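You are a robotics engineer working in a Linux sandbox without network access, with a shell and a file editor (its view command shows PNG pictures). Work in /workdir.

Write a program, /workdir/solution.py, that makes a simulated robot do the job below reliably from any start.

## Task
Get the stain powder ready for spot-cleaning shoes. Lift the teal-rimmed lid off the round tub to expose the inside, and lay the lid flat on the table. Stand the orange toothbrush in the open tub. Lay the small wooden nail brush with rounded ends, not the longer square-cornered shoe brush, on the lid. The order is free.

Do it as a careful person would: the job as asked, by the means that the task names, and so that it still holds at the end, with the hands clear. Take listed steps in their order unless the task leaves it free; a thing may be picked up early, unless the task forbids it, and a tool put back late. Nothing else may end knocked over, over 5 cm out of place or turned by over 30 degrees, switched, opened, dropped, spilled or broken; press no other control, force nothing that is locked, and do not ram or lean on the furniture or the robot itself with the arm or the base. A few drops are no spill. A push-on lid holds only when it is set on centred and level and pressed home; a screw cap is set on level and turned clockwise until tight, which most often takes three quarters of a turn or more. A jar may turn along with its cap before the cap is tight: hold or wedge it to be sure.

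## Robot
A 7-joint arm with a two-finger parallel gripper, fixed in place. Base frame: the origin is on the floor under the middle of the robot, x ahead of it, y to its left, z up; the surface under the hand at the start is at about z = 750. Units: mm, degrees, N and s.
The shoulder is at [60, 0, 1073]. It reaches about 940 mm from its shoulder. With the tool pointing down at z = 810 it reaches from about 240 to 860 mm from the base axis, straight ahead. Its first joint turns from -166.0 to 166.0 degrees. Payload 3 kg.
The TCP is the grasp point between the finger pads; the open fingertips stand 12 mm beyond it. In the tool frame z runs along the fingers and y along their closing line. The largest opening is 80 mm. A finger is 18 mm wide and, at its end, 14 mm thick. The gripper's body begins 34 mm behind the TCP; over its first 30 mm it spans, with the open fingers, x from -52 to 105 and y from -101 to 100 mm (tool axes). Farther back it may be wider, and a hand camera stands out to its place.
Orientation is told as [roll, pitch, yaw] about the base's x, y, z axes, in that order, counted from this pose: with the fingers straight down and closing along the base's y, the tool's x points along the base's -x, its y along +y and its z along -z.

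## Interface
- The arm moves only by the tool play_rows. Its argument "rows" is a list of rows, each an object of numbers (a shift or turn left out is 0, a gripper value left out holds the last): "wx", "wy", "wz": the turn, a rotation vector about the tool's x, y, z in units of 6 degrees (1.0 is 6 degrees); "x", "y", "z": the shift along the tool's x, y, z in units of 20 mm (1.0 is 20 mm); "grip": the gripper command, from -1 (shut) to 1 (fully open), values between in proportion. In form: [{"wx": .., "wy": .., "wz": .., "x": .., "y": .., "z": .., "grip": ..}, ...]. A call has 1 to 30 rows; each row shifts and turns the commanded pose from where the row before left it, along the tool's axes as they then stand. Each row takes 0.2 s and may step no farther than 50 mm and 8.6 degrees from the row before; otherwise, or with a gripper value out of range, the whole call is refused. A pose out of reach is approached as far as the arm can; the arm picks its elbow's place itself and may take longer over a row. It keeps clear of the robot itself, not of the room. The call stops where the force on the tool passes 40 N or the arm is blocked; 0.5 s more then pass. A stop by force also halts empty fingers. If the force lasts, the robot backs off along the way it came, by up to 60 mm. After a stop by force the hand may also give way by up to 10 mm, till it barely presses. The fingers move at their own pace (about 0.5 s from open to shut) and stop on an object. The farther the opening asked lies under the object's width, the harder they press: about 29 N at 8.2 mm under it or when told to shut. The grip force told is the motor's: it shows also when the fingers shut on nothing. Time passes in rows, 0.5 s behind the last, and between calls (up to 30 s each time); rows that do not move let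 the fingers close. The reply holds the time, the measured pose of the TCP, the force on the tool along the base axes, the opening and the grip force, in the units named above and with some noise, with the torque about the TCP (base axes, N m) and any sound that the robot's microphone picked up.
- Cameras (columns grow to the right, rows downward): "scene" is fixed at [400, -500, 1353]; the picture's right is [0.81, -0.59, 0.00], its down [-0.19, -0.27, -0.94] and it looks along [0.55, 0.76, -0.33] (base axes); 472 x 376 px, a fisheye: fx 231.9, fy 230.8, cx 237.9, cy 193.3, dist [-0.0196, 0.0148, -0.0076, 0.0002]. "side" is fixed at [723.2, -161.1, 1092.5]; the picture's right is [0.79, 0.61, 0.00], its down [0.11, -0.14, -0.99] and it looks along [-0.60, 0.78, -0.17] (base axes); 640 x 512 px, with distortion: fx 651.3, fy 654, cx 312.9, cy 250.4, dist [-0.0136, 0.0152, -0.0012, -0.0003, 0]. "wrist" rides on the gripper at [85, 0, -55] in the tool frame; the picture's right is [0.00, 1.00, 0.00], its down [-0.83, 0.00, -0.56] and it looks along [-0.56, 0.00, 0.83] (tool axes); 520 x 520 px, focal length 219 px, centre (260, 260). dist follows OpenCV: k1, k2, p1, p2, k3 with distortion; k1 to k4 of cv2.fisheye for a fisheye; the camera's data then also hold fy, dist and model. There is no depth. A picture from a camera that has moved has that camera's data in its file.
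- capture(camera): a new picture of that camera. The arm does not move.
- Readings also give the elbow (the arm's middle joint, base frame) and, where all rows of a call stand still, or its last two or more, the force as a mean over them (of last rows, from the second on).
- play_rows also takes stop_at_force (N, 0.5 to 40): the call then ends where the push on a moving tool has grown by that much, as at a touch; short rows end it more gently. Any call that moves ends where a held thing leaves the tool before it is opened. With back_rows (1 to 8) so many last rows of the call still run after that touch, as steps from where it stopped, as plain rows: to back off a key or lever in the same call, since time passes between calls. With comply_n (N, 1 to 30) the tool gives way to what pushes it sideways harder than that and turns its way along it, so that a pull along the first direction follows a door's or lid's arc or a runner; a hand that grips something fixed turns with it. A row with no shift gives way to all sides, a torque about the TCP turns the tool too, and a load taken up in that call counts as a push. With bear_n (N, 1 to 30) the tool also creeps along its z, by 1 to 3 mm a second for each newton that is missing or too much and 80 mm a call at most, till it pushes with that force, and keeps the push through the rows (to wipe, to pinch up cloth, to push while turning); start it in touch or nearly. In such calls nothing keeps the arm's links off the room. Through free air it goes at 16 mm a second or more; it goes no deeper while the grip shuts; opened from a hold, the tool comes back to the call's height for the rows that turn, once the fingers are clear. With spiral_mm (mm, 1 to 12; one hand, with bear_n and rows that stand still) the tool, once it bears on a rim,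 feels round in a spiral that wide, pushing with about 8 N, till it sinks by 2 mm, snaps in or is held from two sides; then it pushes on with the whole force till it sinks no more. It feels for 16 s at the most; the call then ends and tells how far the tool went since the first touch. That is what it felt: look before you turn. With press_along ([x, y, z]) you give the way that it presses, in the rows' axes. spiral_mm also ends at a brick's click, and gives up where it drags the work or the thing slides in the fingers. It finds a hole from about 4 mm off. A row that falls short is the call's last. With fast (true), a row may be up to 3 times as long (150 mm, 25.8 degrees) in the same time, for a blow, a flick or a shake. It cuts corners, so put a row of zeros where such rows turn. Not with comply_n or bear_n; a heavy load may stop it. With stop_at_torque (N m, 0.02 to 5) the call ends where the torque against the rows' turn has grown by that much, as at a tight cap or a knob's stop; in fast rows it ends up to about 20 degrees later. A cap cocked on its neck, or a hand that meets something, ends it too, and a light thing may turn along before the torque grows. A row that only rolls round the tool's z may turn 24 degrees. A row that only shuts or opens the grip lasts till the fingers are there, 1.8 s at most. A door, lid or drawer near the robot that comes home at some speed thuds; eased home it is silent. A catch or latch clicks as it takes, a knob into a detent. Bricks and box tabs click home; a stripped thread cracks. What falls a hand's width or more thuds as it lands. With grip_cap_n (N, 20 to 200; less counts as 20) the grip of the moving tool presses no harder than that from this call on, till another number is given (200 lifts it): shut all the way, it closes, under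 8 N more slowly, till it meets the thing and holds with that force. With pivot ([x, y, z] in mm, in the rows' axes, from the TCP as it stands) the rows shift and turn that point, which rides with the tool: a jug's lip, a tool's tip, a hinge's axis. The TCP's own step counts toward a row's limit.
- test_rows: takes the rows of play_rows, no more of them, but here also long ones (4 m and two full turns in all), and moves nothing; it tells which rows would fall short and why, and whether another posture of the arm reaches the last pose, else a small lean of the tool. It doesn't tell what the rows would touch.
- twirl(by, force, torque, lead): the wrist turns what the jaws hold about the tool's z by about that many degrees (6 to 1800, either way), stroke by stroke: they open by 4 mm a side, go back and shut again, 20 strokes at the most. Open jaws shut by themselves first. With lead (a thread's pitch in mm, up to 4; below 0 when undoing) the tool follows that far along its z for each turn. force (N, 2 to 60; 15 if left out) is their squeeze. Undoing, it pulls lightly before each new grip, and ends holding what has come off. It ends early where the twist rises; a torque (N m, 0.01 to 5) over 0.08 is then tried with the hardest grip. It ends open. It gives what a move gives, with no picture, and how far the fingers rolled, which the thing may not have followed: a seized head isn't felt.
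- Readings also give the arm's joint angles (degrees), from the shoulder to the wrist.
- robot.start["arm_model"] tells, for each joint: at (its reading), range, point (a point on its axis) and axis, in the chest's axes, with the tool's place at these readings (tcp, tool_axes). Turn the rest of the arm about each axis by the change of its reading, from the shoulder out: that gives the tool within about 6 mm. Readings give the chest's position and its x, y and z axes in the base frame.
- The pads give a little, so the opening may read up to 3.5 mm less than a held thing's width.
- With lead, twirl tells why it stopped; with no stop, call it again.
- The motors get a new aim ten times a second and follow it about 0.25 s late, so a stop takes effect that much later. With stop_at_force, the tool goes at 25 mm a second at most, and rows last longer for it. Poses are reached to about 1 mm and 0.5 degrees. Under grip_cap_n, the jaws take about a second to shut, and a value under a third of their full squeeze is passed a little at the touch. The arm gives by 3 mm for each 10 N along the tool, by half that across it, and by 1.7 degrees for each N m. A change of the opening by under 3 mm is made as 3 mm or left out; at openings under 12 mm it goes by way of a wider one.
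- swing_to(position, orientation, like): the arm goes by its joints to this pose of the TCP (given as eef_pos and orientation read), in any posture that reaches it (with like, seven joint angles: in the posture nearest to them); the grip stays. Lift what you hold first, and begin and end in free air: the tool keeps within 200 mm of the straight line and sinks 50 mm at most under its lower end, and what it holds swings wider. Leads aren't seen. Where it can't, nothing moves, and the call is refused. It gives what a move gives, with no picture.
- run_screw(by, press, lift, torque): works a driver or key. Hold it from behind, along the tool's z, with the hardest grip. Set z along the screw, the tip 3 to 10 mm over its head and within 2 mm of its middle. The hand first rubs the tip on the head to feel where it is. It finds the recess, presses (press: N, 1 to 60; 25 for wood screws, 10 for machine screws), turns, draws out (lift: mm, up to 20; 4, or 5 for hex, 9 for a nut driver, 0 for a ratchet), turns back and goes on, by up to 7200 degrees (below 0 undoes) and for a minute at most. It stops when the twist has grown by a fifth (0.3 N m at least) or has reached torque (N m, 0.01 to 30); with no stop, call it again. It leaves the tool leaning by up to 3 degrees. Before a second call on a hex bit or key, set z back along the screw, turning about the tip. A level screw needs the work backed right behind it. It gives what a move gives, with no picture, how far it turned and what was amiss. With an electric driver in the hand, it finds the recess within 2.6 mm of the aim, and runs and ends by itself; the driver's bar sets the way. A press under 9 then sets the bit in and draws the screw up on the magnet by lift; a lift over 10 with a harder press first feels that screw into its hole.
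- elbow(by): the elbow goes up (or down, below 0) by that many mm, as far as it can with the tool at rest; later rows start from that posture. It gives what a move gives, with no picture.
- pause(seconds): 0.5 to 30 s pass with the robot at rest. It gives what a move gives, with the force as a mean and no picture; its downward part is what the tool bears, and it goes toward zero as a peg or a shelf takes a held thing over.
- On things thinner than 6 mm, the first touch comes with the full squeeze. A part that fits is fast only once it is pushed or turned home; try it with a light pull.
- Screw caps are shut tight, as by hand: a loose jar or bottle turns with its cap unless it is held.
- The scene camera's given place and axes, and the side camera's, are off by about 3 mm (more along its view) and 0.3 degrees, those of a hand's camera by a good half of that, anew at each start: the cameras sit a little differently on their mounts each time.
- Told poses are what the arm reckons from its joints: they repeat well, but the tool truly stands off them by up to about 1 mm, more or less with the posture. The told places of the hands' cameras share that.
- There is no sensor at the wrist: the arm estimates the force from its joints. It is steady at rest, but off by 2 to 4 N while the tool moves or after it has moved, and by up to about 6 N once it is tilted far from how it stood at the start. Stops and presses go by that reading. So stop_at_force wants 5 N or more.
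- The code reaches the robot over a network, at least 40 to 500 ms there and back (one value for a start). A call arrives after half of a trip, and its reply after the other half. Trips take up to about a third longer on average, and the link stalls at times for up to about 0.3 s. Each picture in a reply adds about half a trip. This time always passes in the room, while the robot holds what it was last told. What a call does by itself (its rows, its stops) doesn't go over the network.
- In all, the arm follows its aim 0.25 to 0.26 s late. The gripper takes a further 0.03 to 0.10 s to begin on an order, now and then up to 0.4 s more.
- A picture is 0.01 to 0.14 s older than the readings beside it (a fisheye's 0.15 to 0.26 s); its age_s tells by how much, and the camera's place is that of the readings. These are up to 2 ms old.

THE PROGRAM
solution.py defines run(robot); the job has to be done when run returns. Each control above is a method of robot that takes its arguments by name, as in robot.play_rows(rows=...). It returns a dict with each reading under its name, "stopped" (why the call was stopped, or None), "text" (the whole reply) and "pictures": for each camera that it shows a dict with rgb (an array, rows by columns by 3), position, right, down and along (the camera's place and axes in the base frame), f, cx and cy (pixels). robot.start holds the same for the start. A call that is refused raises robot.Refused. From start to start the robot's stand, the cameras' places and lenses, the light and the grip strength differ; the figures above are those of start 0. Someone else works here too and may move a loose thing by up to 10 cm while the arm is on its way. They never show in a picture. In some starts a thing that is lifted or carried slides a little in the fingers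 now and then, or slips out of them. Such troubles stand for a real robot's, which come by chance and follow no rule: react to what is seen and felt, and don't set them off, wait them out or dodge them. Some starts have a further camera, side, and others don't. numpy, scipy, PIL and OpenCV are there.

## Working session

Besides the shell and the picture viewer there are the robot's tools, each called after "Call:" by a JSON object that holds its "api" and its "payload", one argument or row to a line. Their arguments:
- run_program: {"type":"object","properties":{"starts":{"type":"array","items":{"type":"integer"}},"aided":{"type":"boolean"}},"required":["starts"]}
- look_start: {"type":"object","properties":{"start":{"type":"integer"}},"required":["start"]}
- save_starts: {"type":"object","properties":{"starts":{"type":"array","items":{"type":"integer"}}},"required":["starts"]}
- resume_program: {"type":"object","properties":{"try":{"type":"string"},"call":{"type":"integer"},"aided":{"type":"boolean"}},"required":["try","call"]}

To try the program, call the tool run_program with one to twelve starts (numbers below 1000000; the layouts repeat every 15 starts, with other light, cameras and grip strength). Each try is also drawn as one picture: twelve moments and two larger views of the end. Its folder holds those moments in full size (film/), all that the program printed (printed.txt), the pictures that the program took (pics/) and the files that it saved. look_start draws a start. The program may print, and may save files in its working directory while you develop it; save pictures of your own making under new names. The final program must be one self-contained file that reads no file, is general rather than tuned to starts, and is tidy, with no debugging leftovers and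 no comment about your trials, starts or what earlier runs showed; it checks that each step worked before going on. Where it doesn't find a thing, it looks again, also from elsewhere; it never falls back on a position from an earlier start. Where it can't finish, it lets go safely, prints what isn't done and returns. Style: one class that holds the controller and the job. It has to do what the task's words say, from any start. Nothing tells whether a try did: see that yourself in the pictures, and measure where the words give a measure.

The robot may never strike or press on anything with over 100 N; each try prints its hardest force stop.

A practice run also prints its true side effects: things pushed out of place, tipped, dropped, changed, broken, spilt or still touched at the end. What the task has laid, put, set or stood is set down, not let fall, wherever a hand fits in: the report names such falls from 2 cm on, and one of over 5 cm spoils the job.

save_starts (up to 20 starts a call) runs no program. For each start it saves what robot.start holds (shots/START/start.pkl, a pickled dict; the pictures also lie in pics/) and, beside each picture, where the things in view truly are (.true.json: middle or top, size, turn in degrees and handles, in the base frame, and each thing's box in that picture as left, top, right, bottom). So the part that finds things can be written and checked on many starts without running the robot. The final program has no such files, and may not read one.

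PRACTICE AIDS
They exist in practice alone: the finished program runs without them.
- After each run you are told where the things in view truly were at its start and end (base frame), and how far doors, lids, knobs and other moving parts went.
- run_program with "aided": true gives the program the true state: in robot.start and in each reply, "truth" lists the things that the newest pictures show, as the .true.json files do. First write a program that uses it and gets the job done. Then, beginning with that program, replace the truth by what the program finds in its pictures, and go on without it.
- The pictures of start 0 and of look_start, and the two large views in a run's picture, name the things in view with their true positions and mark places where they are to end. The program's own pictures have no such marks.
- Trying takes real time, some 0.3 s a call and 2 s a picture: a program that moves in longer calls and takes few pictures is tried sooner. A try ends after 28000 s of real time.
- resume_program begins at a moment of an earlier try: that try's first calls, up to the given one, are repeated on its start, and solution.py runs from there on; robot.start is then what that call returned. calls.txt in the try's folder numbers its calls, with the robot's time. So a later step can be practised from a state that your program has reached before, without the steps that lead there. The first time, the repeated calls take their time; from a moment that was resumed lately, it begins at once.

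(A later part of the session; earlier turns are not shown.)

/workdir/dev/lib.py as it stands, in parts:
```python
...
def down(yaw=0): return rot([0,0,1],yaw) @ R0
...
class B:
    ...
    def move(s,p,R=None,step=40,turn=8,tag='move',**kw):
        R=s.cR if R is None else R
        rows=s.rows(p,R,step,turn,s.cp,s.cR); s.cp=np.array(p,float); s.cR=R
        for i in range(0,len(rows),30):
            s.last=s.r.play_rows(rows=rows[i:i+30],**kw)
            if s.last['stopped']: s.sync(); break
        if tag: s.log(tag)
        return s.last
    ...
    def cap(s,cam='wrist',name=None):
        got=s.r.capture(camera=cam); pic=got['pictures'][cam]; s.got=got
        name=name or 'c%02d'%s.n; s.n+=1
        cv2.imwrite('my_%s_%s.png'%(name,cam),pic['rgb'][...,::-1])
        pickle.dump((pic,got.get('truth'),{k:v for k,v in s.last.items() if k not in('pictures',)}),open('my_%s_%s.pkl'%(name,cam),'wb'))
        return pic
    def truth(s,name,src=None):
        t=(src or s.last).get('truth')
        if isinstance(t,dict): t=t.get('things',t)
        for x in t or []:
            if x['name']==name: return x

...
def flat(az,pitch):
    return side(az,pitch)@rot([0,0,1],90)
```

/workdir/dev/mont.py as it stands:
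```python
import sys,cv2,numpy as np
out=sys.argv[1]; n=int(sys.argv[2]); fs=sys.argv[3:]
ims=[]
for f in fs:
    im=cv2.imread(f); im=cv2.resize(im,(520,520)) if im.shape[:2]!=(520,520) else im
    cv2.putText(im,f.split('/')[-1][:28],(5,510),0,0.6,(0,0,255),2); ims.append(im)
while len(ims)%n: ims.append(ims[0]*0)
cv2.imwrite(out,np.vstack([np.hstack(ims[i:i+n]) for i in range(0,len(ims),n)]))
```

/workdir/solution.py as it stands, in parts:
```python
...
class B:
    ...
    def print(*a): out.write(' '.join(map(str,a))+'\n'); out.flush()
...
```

View /workdir/runs/021_start5/film.png

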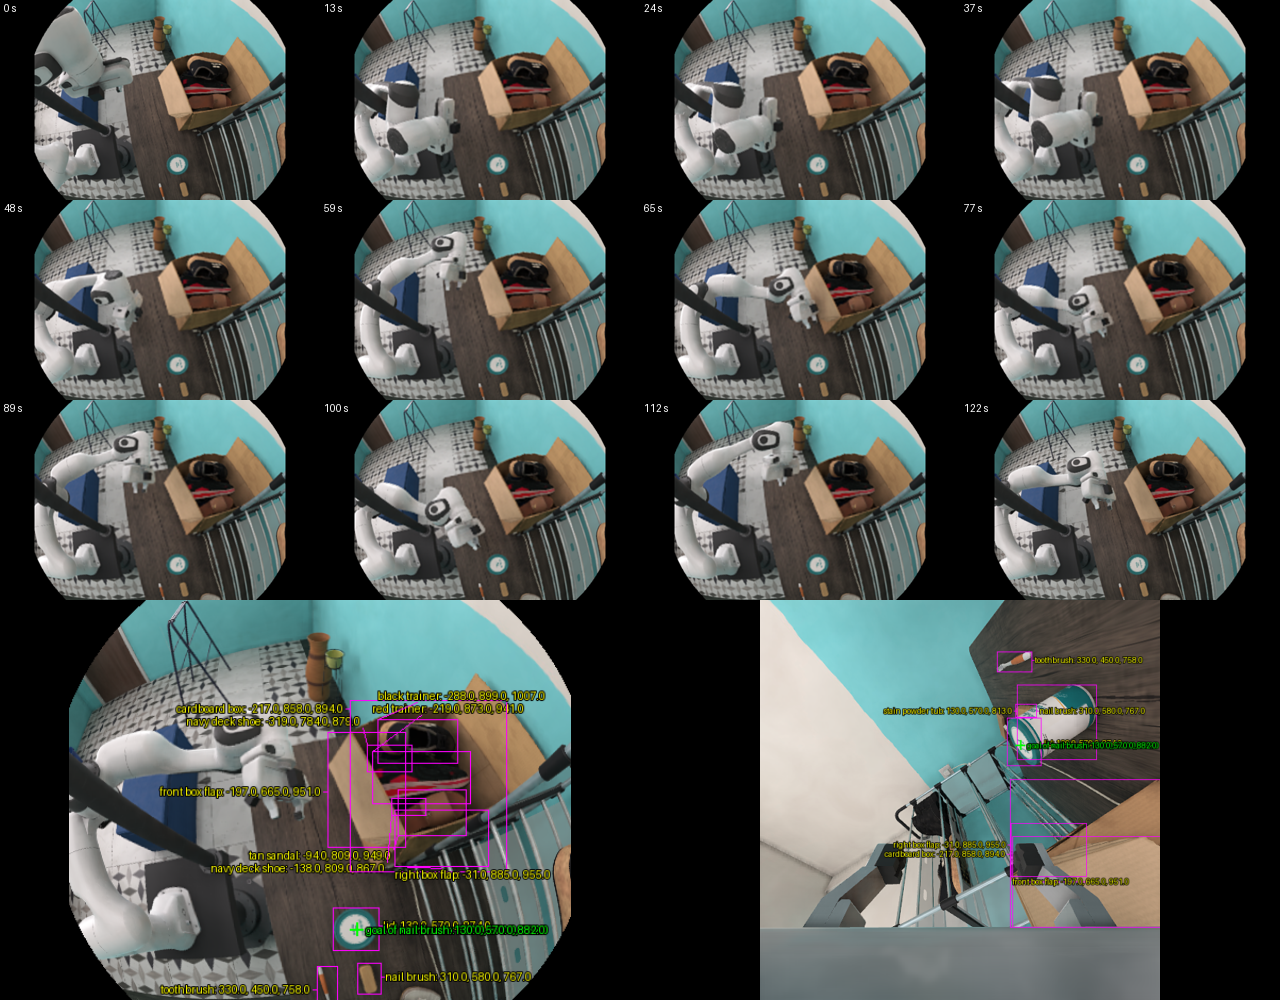

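```bash
cd /workdir; tail -17 runs/021_start3/log.txt | cut -c1-250; for s in 4 6; do tail -13 runs/021_start$s/log.txt | sed 's/tub.*tooth/tooth/' | cut -c1-150; done; ls runs/021_start2/*.png runs/021_start3/*.png | xargs -n1 basename | tr '\n' ' '; python3 - <<'E'
import cv2,glob,numpy as np
fs=[f for s in (1,2,3,4) for f in sorted(glob.glob(f'runs/021_start{s}/my_*.png')) if any(k in f for k in('tdown','theld','stop'))]
ims=[]
for f in fs:
    im=cv2.resize(cv2.imread(f)[240:440,160:360],None,fx=2,fy=2); cv2.putText(im,f[9:],(2,15),0,.5,(0,0,255),1); ims.append(im)
while len(ims)%5: ims.append(ims[0]*0)
cv2.imwrite('/tmp/m.png',np.vstack([np.hstack(ims[i:i+5]) for i in range(0,len(ims),5)]))
E
```

```text
w0      103.1 [313, 449, 762] Fz 3.6 w 13.7  tub [175, 571, 813] y4 t0 lid [53, 453, 755] y4 t0 nail [53, 452, 776] y0 t0 tooth [380, 450, 758] y0 t0  
lift    104.5 [312, 449, 790] Fz 0.1 w 13.7  tub [175, 571, 813] y4 t0 lid [53, 453, 755] y4 t0 nail [53, 452, 776] y0 t0 tooth [380, 449, 787] y0 t0  
up      107.3 [312, 449, 981] Fz 0.2 w 0.0  tub [175, 571, 813] y4 t0 lid [53, 453, 755] y4 t0 nail [53, 452, 776] y0 t0 tooth [385, 451, 764] y-3 t4 stopped in row 8: the held thing left the tool; th ['heard: thud']
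time_s: 107.3
eef_pos: [312.8, 449.6, 981.1]
orientation: [0.1, -0.2, -0.3]
wrist_force: [-1.5, -1.4, 0.2]
wrist_torque: [0.01, -0.04, -0.04]
gripper_width: 0.0
finger_force: 21.8
joint angles: [69.4, 1.2, -8.7, 131.5, 0.1, 47.3, 60.9]
elbow: [103.0, 78.0, 1387.0]
joints allow a turn about the tool's z of: [50.0, -270.0]
chest position: [0.0, -0.1, 1072.8]
chest axes: [[1.0, 0.0, 0.0], [0.0, 1.0, 0.0], [0.0, 0.0, 1.0]]
heard: thud
stopped in row 8: the held thing left the tool; the commanded pose is now the measured one
table   90.7 [313, 399, 762] Fz 2.5 w 39.5  tooth [380, 400, 758] y0 t0 stopped in row 4: the force on the tool changed by 
ease    91.5 [313, 399, 762] Fz 2.6 w 39.5  tooth [380, 400, 758] y0 t0  
w0      92.6 [313, 399, 762] Fz 2.5 w 13.9  tooth [380, 400, 759] y0 t2  
lift    93.8 [313, 399, 792] Fz 0.3 w 13.9  tooth [380, 400, 789] y0 t2  
up      96.3 [313, 399, 983] Fz -2.1 w 13.9  tooth [380, 400, 979] y0 t2  
over    99.0 [140, 541, 1063] Fz 3.1 w 13.9  tooth [152, 535, 998] y-28 t75  
in      102.1 [139, 541, 932] Fz 3.8 w 13.9  tooth [152, 535, 867] y-28 t75  
touch   104.8 [139, 541, 912] Fz 4.4 w 13.9  tooth [152, 535, 847] y-29 t75 stopped in row 8: the force on the tool changed by 
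w40     105.9 [139, 541, 912] Fz 3.8 w 39.9  tooth [163, 528, 838] y-28 t58  
w70     107.0 [139, 541, 912] Fz 2.8 w 69.7  tooth [163, 528, 838] y-28 t58  
back    109.1 [198, 507, 930] Fz 1.0 w 69.7  tooth [163, 528, 838] y-28 t58  
up      112.0 [199, 508, 1030] Fz -0.4 w 69.7  tooth [163, 528, 838] y-28 t58  
final   113.7 [220, 500, 1086] Fz 1.0 w 69.7  tooth [163, 528, 838] y-28 t58  
table   93.0 [313, 449, 762] Fz -0.2 w 39.6  tooth [380, 450, 758] y0 t0 stopped in row 4: the force on the tool changed by 
ease    93.8 [313, 449, 762] Fz -0.3 w 39.6  tooth [380, 450, 758] y0 t0  
w0      94.8 [313, 449, 762] Fz -0.3 w 13.6  tooth [380, 450, 759] y0 t1  
lift    96.1 [313, 449, 792] Fz -1.9 w 13.6  tooth [380, 450, 789] y0 t1  
up      98.6 [312, 449, 983] Fz -2.0 w 13.6  tooth [380, 450, 979] y0 t1  
over    101.2 [143, 589, 1063] Fz -0.3 w 13.6  tooth [155, 582, 996] y-31 t75  
in      104.3 [142, 589, 933] Fz 0.5 w 13.6  tooth [153, 582, 867] y-30 t75  
touch   106.9 [141, 590, 914] Fz -0.3 w 13.6  tooth [153, 582, 847] y-31 t75 stopped in row 8: the force on the tool changed by 
w40     107.9 [141, 590, 914] Fz -0.6 w 39.6  tooth [163, 577, 838] y-31 t58  
w70     109.0 [141, 590, 914] Fz -0.6 w 69.5  tooth [163, 577, 838] y-31 t58  
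back    111.0 [200, 556, 932] Fz -0.6 w 69.5  tooth [163, 577, 838] y-31 t58  
up      113.9 [201, 556, 1032] Fz -2.3 w 69.5  tooth [163, 577, 838] y-31 t58  
final   115.6 [220, 501, 1087] Fz -1.8 w 69.5  tooth [163, 577, 838] y-31 t58  
film.png my_00_survey_wrist.png my_01_lid_wrist.png my_02_near_wrist.png my_03_in_wrist.png my_04_pop_wrist.png my_05_loose_wrist.png my_06_pinch_wrist.png my_07_deep_wrist.png my_08_aside_wrist.png my_09_lean_wrist.png my_10_laid_wrist.png my_11_survey2_wrist.png my_12_nabove_wrist.png my_13_ndown_wrist.png my_14_nheld_wrist.png my_15_nover_wrist.png my_16_nlaid_wrist.png my_17_survey3_wrist.png my_18_tabove_wrist.png my_19_tdown_wrist.png my_20_stop_wrist.png film.png my_00_survey_wrist.png my_01_lid_wrist.png my_02_near_wrist.png my_03_in_wrist.png my_04_pop_wrist.png my_05_loose_wrist.png my_06_pinch_wrist.png my_07_deep_wrist.png my_08_aside_wrist.png my_09_lean_wrist.png my_10_laid_wrist.png my_11_survey2_wrist.png my_12_nabove_wrist.png my_13_ndown_wrist.png my_14_nheld_wrist.png my_15_nover_wrist.png my_16_nlaid_wrist.png my_17_survey3_wrist.png my_18_tabove_wrist.png my_19_tdown_wrist.png my_20_theld_wrist.png my_21_stop_wrist.png 
```

View /tmp/m.png

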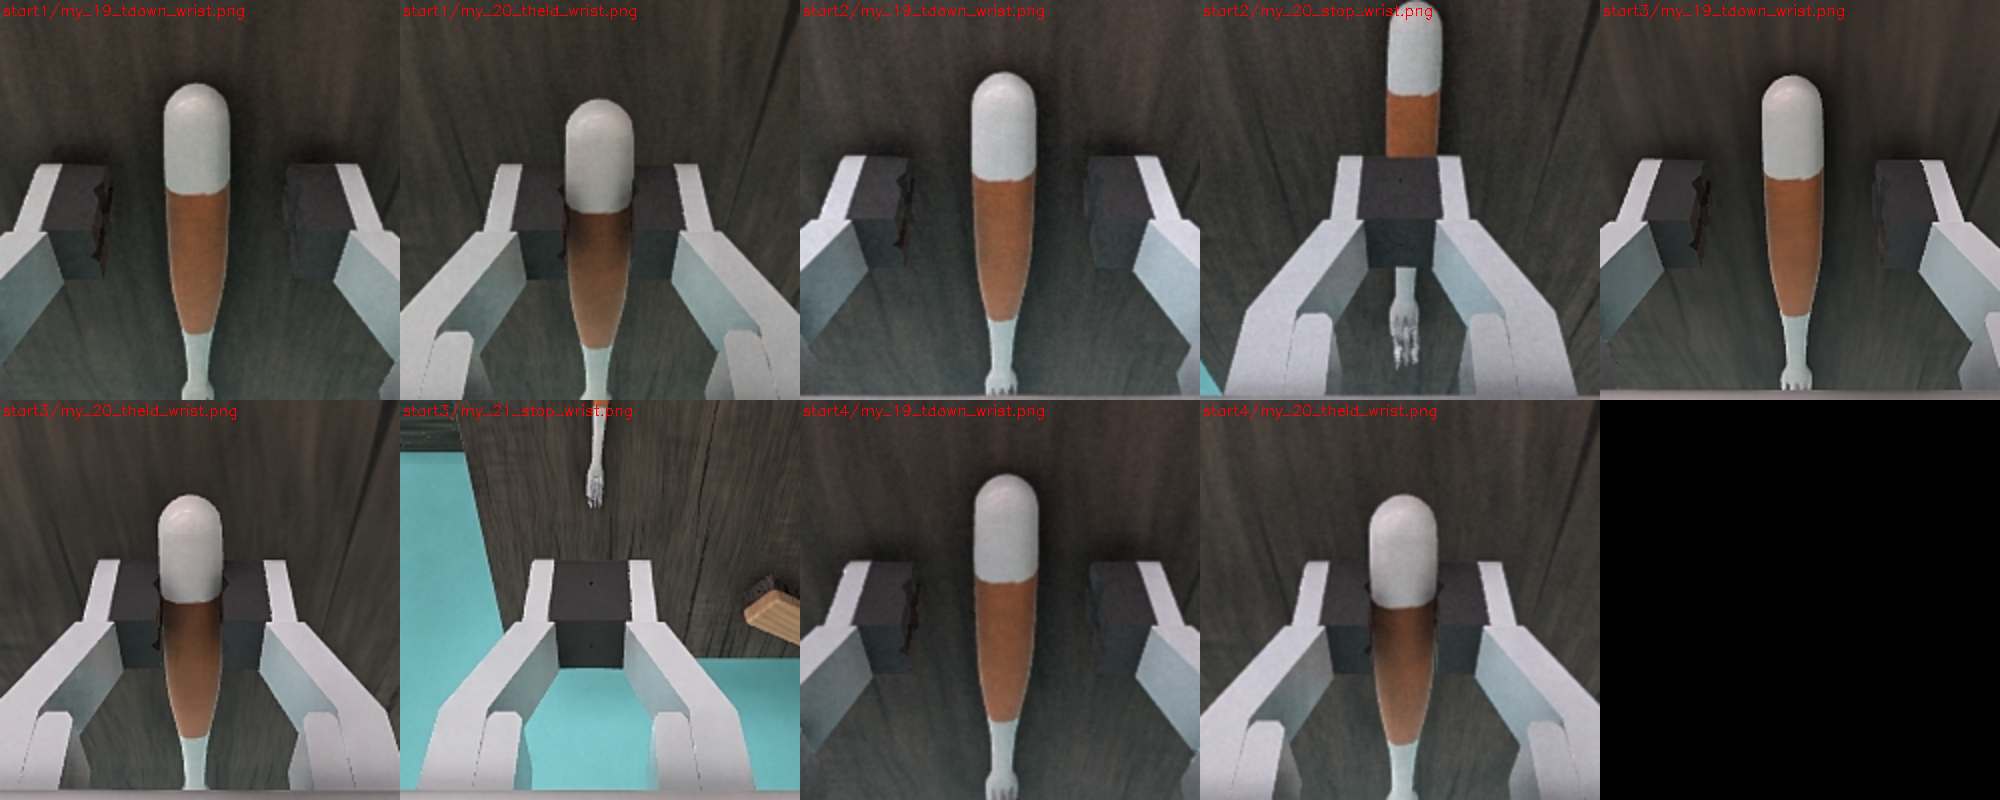

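```bash
cd /workdir; tail -12 runs/021_start3/calls.txt; tail -9 runs/021_start2/calls.txt; cat > dev/e15.py <<'E'
Z=np.array([0,0,1.])
def unit(a): return np.array([np.cos(np.radians(a)),np.sin(np.radians(a)),0])
def run(robot):
    b=B(robot); K={}
    def st(tag):
        l=b.last; t=b.truth('toothbrush')
        print('%-6s'%tag,l['time_s'],int(l['eef_pos'][2]),'w',l['gripper_width'],l['finger_force'],t and (t['centre'],t['yaw'],t['tilt'],t['foot_top_z']),(l['stopped'] or '')[:40])
    def mv(p,R=None,tag='',**kw): b.move(p,R,tag=None,**kw); tag and st(tag)
    def grip(w,**kw): b.last=robot.play_rows(rows=[dict(grip=w/40-1)],**kw); st('w%d'%w)
    for k in range(3):
        b.cap(); t=b.truth('toothbrush',b.got); y=t['yaw']; G=np.r_[t['centre'][:2],768]-unit(y)*67
        mv(G,down(y),step=15); mv(G-Z*8,step=2,stop_at_force=5); grip(0)
        for z in (10,30,60,100,150,200):
            mv(G+Z*z,None,'up',step=10)
            if b.last['stopped']: break
        if not b.last['stopped']: mv(G,None,'down',step=20); mv(G-Z*5,step=2)
        b.last=robot.play_rows(rows=[dict(grip=0)]); mv(G+Z*80)
E
cat dev/lib.py dev/e15.py > solution.py
```

```text
66 95.0 s play_rows
67 96.5 s play_rows
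68 96.8 s capture
69 98.8 s play_rows
70 99.1 s capture
71 100.9 s play_rows
72 101.9 s play_rows
73 103.1 s play_rows
74 104.5 s play_rows
75 104.8 s capture
76 107.3 s play_rows
77 107.6 s capture
67 85.4 s play_rows
68 85.5 s capture
69 87.2 s play_rows
70 87.4 s capture
71 89.3 s play_rows
72 90.2 s play_rows
73 91.2 s play_rows
74 92.7 s play_rows
75 92.8 s capture
```

Call:
{"api": "resume_program", "payload": {
  "try": "runs/021_start3",
  "call": 68,
  "aided": true
}}

```text
start 3: the program ran to its end; ended at 157 s after 40 calls; force stops 0; side effects: none; picture: runs/022_start3/film.png
truly, at the start (base frame, mm): stain powder tub middle [180.0, 570.0, 813.0], turned 0.0 degrees; toothbrush middle [380.0, 450.0, 758.0], turned 0.0 degrees; nail brush middle [360.0, 580.0, 767.0], turned 0.0 degrees; lid middle [180.0, 570.0, 874.0], turned 0.0 degrees
truly, at the end (base frame, mm): stain powder tub middle [175.0, 571.0, 813.0], turned 4.0 degrees; toothbrush middle [385.0, 446.0, 758.0], turned 3.0 degrees; nail brush middle [53.0, 452.0, 776.0], turned 0.0 degrees; lid middle [53.0, 453.0, 755.0], turned 4.0 degrees; scrubber handle middle [471.0, 661.0, 803.0], turned to 14.9 degrees (shut 0.0, open 80.0); white scrubber middle [505.0, 728.0, 778.0], turned 63.0 degrees; scrubber pad middle [501.0, 721.0, 759.0]; wooden shoe brush middle [635.0, 665.0, 767.0], turned 58.0 degrees; cream charging lead middle [552.0, 795.0, 850.0]
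truly, parts that move: scrubber handle turns from 0 (shut) to 80 (open) degrees: 14.9 at the start, 14.9 to 14.9 on the way, 14.9 at the end; right box flap turns from -255 (shut) to 0 (open) degrees: 0.1 at the start, 0.1 to 0.1 on the way, 0.1 at the end; front box flap turns from -245 (shut) to 0 (open) degrees: 0.1 at the start, 0.1 to 0.1 on the way, 0.1 at the end
w0     102.4 762 w 13.7 29.8 ([380.0, 450.0, 759.0], -1.0, 5, [749.0, 768.0]) 
up     103.6 777 w 13.7 29.8 ([379.0, 449.0, 774.0], -1.0, 5, [764.0, 783.0]) 
up     104.8 797 w 13.7 30.0 ([380.0, 449.0, 794.0], -1.0, 5, [785.0, 804.0]) 
up     106.2 827 w 13.7 30.4 ([379.0, 449.0, 824.0], -1.0, 5, [814.0, 833.0]) 
up     107.8 867 w 13.7 30.2 ([379.0, 448.0, 864.0], -1.0, 5, [855.0, 874.0]) 
up     109.7 918 w 13.7 30.4 ([379.0, 448.0, 914.0], 0.0, 5, [905.0, 924.0]) 
up     110.8 944 w 0.0 19.9 ([386.0, 447.0, 763.0], 1.0, 14, [748.0, 779.0]) stopped in row 3: the held thing left th
w0     119.0 761 w 13.7 30.3 ([385.0, 446.0, 759.0], 2.0, 8, [749.0, 768.0]) 
up     120.2 778 w 13.7 29.8 ([385.0, 446.0, 775.0], 2.0, 8, [765.0, 784.0]) 
up     121.4 797 w 13.7 30.0 ([385.0, 446.0, 794.0], 2.0, 8, [785.0, 804.0]) 
up     122.8 828 w 13.7 29.8 ([385.0, 446.0, 825.0], 2.0, 8, [815.0, 835.0]) 
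up     124.4 868 w 13.7 30.5 ([385.0, 446.0, 865.0], 2.0, 8, [855.0, 874.0]) 
up     126.2 918 w 13.7 29.4 ([385.0, 446.0, 914.0], 2.0, 8, [905.0, 924.0]) 
up     128.0 967 w 13.7 30.2 ([385.0, 446.0, 964.0], 2.0, 8, [954.0, 974.0]) 
down   130.8 768 w 13.7 29.9 ([386.0, 446.0, 765.0], 2.0, 8, [755.0, 774.0]) 
w0     140.5 762 w 13.7 30.1 ([386.0, 446.0, 759.0], 3.0, 8, [749.0, 768.0]) 
up     141.7 777 w 13.7 29.7 ([385.0, 446.0, 774.0], 3.0, 8, [764.0, 783.0]) 
up     142.9 797 w 13.7 29.9 ([385.0, 446.0, 794.0], 3.0, 8, [784.0, 803.0]) 
up     144.3 828 w 13.7 30.1 ([385.0, 446.0, 824.0], 3.0, 8, [815.0, 834.0]) 
up     146.0 867 w 13.7 29.2 ([385.0, 446.0, 863.0], 3.0, 8, [854.0, 873.0]) 
up     147.8 917 w 13.7 29.9 ([384.0, 446.0, 914.0], 3.0, 8, [904.0, 924.0]) 
up     149.6 967 w 13.7 30.3 ([386.0, 446.0, 964.0], 3.0, 8, [954.0, 973.0]) 
down   152.4 767 w 13.7 30.0 ([385.0, 446.0, 764.0], 3.0, 8, [754.0, 774.0])
```

```bash
cd /workdir; cat runs/022_start3/printed.txt
```

```text
w0     102.4 762 w 13.7 29.8 ([380.0, 450.0, 759.0], -1.0, 5, [749.0, 768.0]) 
up     103.6 777 w 13.7 29.8 ([379.0, 449.0, 774.0], -1.0, 5, [764.0, 783.0]) 
up     104.8 797 w 13.7 30.0 ([380.0, 449.0, 794.0], -1.0, 5, [785.0, 804.0]) 
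up     106.2 827 w 13.7 30.4 ([379.0, 449.0, 824.0], -1.0, 5, [814.0, 833.0]) 
up     107.8 867 w 13.7 30.2 ([379.0, 448.0, 864.0], -1.0, 5, [855.0, 874.0]) 
up     109.7 918 w 13.7 30.4 ([379.0, 448.0, 914.0], 0.0, 5, [905.0, 924.0]) 
up     110.8 944 w 0.0 19.9 ([386.0, 447.0, 763.0], 1.0, 14, [748.0, 779.0]) stopped in row 3: the held thing left th
w0     119.0 761 w 13.7 30.3 ([385.0, 446.0, 759.0], 2.0, 8, [749.0, 768.0]) 
up     120.2 778 w 13.7 29.8 ([385.0, 446.0, 775.0], 2.0, 8, [765.0, 784.0]) 
up     121.4 797 w 13.7 30.0 ([385.0, 446.0, 794.0], 2.0, 8, [785.0, 804.0]) 
up     122.8 828 w 13.7 29.8 ([385.0, 446.0, 825.0], 2.0, 8, [815.0, 835.0]) 
up     124.4 868 w 13.7 30.5 ([385.0, 446.0, 865.0], 2.0, 8, [855.0, 874.0]) 
up     126.2 918 w 13.7 29.4 ([385.0, 446.0, 914.0], 2.0, 8, [905.0, 924.0]) 
up     128.0 967 w 13.7 30.2 ([385.0, 446.0, 964.0], 2.0, 8, [954.0, 974.0]) 
down   130.8 768 w 13.7 29.9 ([386.0, 446.0, 765.0], 2.0, 8, [755.0, 774.0]) 
w0     140.5 762 w 13.7 30.1 ([386.0, 446.0, 759.0], 3.0, 8, [749.0, 768.0]) 
up     141.7 777 w 13.7 29.7 ([385.0, 446.0, 774.0], 3.0, 8, [764.0, 783.0]) 
up     142.9 797 w 13.7 29.9 ([385.0, 446.0, 794.0], 3.0, 8, [784.0, 803.0]) 
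up     144.3 828 w 13.7 30.1 ([385.0, 446.0, 824.0], 3.0, 8, [815.0, 834.0]) 
up     146.0 867 w 13.7 29.2 ([385.0, 446.0, 863.0], 3.0, 8, [854.0, 873.0]) 
up     147.8 917 w 13.7 29.9 ([384.0, 446.0, 914.0], 3.0, 8, [904.0, 924.0]) 
up     149.6 967 w 13.7 30.3 ([386.0, 446.0, 964.0], 3.0, 8, [954.0, 973.0]) 
down   152.4 767 w 13.7 30.0 ([385.0, 446.0, 764.0], 3.0, 8, [754.0, 774.0]) 
```

```bash
cd /workdir; tail -16 runs/021_start4/calls.txt; cat > dev/e16.py <<'E'
Z=np.array([0,0,1.])
def unit(a): return np.array([np.cos(np.radians(a)),np.sin(np.radians(a)),0])
def run(robot):
    b=B(robot); K={}
    def st(tag):
        l=b.last; t=b.truth('toothbrush')
        print('%-6s'%tag,l['time_s'],l['eef_pos'],l['wrist_force'],'w',l['gripper_width'],t and (t['centre'],t['yaw'],t['tilt'],t['foot_top_z']),(l['stopped'] or '')[:40])
    def mv(p,R=None,tag='',**kw): b.move(p,R,tag=None,**kw); tag and st(tag)
    def grip(w,**kw): b.last=robot.play_rows(rows=[dict(grip=w/40-1)],**kw); st('w%d'%w)
    D=np.array([176,522,0.]); foot=np.array([-162,0,6.5]); u=unit(150)
    lean,fw=VAR
    R=flat(150,lean)
    mv(D+Z*905+u*fw-R@foot,R,'over'); mv(D+Z*770+u*fw-R@foot,R,'in',step=15)
    mv(D+Z*750+u*fw-R@foot,R,'touch',step=2,stop_at_force=5); mv(b.cp+Z*1,None,'ease'); b.cap()
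    grip(19); b.cap(); grip(30); grip(60); b.cap()
    mv(b.cp-R[:,2]*70,None,'back',step=12); robot.pause(seconds=10); b.cap(); mv(b.cp+Z*5,None,'end')
E
(cat dev/lib.py; echo "VAR=(12,16)"; cat dev/e16.py) > solution.py
```

```text
74 93.8 s play_rows
75 94.0 s capture
76 96.3 s play_rows
77 99.0 s play_rows
78 99.2 s capture
79 102.1 s play_rows
80 102.3 s capture
81 104.8 s play_rows
82 105.9 s play_rows
83 107.0 s play_rows
84 107.1 s capture
85 109.1 s play_rows
86 109.2 s capture
87 112.0 s play_rows
88 113.7 s play_rows
89 113.8 s capture
```

Call:
{"api": "resume_program", "payload": {
  "try": "runs/021_start4",
  "call": 76,
  "aided": true
}}

```text
start 4: the program ran to its end; ended at 123 s after 14 calls; force stops 0; side effects: none; picture: runs/023_start4/film.png
truly, at the start (base frame, mm): stain powder tub middle [180.0, 520.0, 813.0], turned 0.0 degrees; toothbrush middle [380.0, 400.0, 758.0], turned 0.0 degrees; nail brush middle [360.0, 530.0, 767.0], turned 0.0 degrees; lid middle [180.0, 520.0, 874.0], turned 0.0 degrees
truly, at the end (base frame, mm): stain powder tub middle [176.0, 522.0, 813.0], turned 3.0 degrees; toothbrush middle [147.0, 538.0, 848.0], turned -29.0 degrees; nail brush middle [55.0, 405.0, 776.0], turned 0.0 degrees; lid middle [55.0, 404.0, 755.0], turned 3.0 degrees; charging lead plug middle [19.0, 695.0, 753.0], turned -105.0 degrees; scrubber handle middle [471.0, 611.0, 803.0], turned to 14.9 degrees (shut 0.0, open 80.0); right box flap middle [4.0, 794.0, 955.0], turned to 0.1 degrees (shut -255.0, open 0.0); tan sandal middle [-73.0, 759.0, 971.0], turned 71.0 degrees; white scrubber middle [505.0, 678.0, 778.0], turned 63.0 degrees; scrubber pad middle [501.0, 671.0, 759.0]; front box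 flap middle [-185.0, 580.0, 954.0], turned to 0.1 degrees (shut -245.0, open 0.0); cream charging lead middle [552.0, 745.0, 850.0]
truly, parts that move: scrubber handle turns from 0 (shut) to 80 (open) degrees: 14.9 at the start, 14.9 to 14.9 on the way, 14.9 at the end; right box flap turns from -255 (shut) to 0 (open) degrees: 0.1 at the start, 0.1 to 0.1 on the way, 0.1 at the end; front box flap turns from -245 (shut) to 0 (open) degrees: 0.1 at the start, 0.1 to 0.1 on the way, 0.1 at the end
over   99.2 [138.3, 543.5, 1065.3] [1.7, -4.4, 2.3] w 13.9 ([147.0, 539.0, 999.0], -28.0, 78, [905.0, 1094.0]) 
in     101.7 [138.1, 543.4, 929.6] [-0.7, -3.1, 5.4] w 13.9 ([147.0, 539.0, 864.0], -28.0, 78, [769.0, 958.0]) 
touch  104.5 [138.6, 543.4, 914.0] [-1.2, -2.0, 3.2] w 13.9 ([148.0, 538.0, 848.0], -29.0, 78, [754.0, 943.0]) stopped in row 10: the force on the tool
ease   105.3 [138.7, 543.4, 915.0] [-1.7, -2.6, 1.8] w 13.9 ([148.0, 538.0, 849.0], -29.0, 78, [755.0, 944.0]) 
w19    106.7 [138.7, 543.4, 914.9] [-1.6, -2.3, 1.8] w 18.9 ([147.0, 538.0, 848.0], -29.0, 77, [754.0, 942.0]) 
w30    108.0 [138.7, 543.4, 914.9] [-1.4, -2.6, 1.9] w 29.8 ([147.0, 538.0, 848.0], -29.0, 77, [754.0, 942.0]) 
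w60    109.0 [138.7, 543.4, 914.9] [-1.7, -2.8, 1.8] w 59.8 ([147.0, 538.0, 848.0], -29.0, 77, [754.0, 942.0]) 
back   111.2 [198.1, 508.7, 930.1] [-0.6, -2.9, 1.7] w 59.8 ([147.0, 538.0, 848.0], -29.0, 77, [754.0, 942.0]) 
end    122.9 [198.1, 508.6, 934.5] [-1.4, -4.3, 0.6] w 59.8 ([147.0, 538.0, 848.0], -29.0, 77, [754.0, 942.0])
```

```bash
cd /workdir; python3 dev/mont.py /tmp/m.png 3 runs/021_start{1,2,3}/my_00*.png runs/021_start{4,6}/my_11*.png runs/021_start6/my_*final*.png; python3 dev/mont.py /tmp/m2.png 5 shots/{0..19}/pics/000_wrist.png; python3 -c "
import cv2
im=cv2.imread('/tmp/m2.png'); cv2.imwrite('/tmp/m2.png',cv2.resize(im,None,fx=.7,fy=.7,interpolation=cv2.INTER_AREA))
import pickle
for i in range(20):
    p=pickle.load(open(f'shots/{i}/start.pkl','rb')); w=p['pictures']['wrist']; print(i,{k:v for k,v in w.items() if k in('f','cx','cy','dist','model','fy')},w['rgb'].shape,p['joint angles'],p['arm_model']['range'] if i==0 else '')
"
```

```text
0 {'f': 219.0, 'cx': 260.0, 'cy': 260.0} (520, 520, 3) [70.4, -24.7, 0.5, 139.6, 0.3, 65.0, 70.7] [[-164.0, 164.0], [-99.0, 99.0], [-164.0, 164.0], [6.0, 174.0], [-164.0, 164.0], [-33.0, 179.0], [-209.0, 119.0]]
1 {'f': 219.0, 'cx': 260.0, 'cy': 260.0} (520, 520, 3) [56.8, -19.3, 29.5, 118.4, 9.5, 78.6, 83.0] 
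2 {'f': 219.0, 'cx': 260.0, 'cy': 260.0} (520, 520, 3) [62.8, -26.4, 25.4, 135.8, 11.7, 68.9, 81.5] 
3 {'f': 219.0, 'cx': 260.0, 'cy': 260.0} (520, 520, 3) [66.2, -19.2, 0.5, 133.3, 0.2, 65.9, 66.7] 
4 {'f': 219.0, 'cx': 260.0, 'cy': 260.0} (520, 520, 3) [51.4, -27.3, 2.9, 127.9, 1.5, 79.4, 53.9] 
5 {'f': 219.0, 'cx': 260.0, 'cy': 260.0} (520, 520, 3) [56.7, -39.4, 47.9, 122.5, 28.3, 86.6, 95.5] 
6 {'f': 219.0, 'cx': 260.0, 'cy': 260.0} (520, 520, 3) [26.6, -42.8, 5.4, 139.2, 3.9, 83.5, 30.3] 
7 {'f': 219.0, 'cx': 260.0, 'cy': 260.0} (520, 520, 3) [21.4, -20.9, 1.8, 122.3, 0.6, 78.7, 22.9] 
8 {'f': 219.0, 'cx': 260.0, 'cy': 260.0} (520, 520, 3) [68.1, -4.0, 47.0, 116.8, 3.2, 66.1, 113.7] 
9 {'f': 219.0, 'cx': 260.0, 'cy': 260.0} (520, 520, 3) [89.6, -28.1, 15.5, 128.1, 7.3, 79.1, 102.0] 
10 {'f': 219.0, 'cx': 260.0, 'cy': 260.0} (520, 520, 3) [48.6, -24.5, 44.0, 119.6, 17.1, 79.0, 86.6] 
11 {'f': 219.0, 'cx': 260.0, 'cy': 260.0} (520, 520, 3) [65.4, -19.8, 19.1, 127.0, 6.7, 71.9, 81.4] 
12 {'f': 219.0, 'cx': 260.0, 'cy': 260.0} (520, 520, 3) [57.5, -38.0, 48.9, 121.5, 27.6, 86.2, 97.6] 
13 {'f': 219.0, 'cx': 260.0, 'cy': 260.0} (520, 520, 3) [56.6, -17.0, 45.9, 125.2, 13.2, 67.5, 96.2] 
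14 {'f': 219.0, 'cx': 260.0, 'cy': 260.0} (520, 520, 3) [74.2, -26.9, 9.0, 142.0, 4.5, 64.8, 80.3] 
15 {'f': 219.0, 'cx': 260.0, 'cy': 260.0} (520, 520, 3) [47.6, -21.0, 1.2, 135.0, 0.5, 65.8, 48.3] 
16 {'f': 219.0, 'cx': 260.0, 'cy': 260.0} (520, 520, 3) [37.0, -35.6, 1.5, 140.6, 0.9, 75.0, 37.9] 
17 {'f': 219.0, 'cx': 260.0, 'cy': 260.0} (520, 520, 3) [77.5, -29.9, 2.7, 130.0, 1.4, 79.8, 79.6] 
18 {'f': 219.0, 'cx': 260.0, 'cy': 260.0} (520, 520, 3) [57.3, -15.2, 44.0, 114.0, 10.8, 77.2, 97.8] 
19 {'f': 219.0, 'cx': 260.0, 'cy': 260.0} (520, 520, 3) [33.0, -11.0, 0.5, 116.6, 0.1, 74.3, 33.5] 
```

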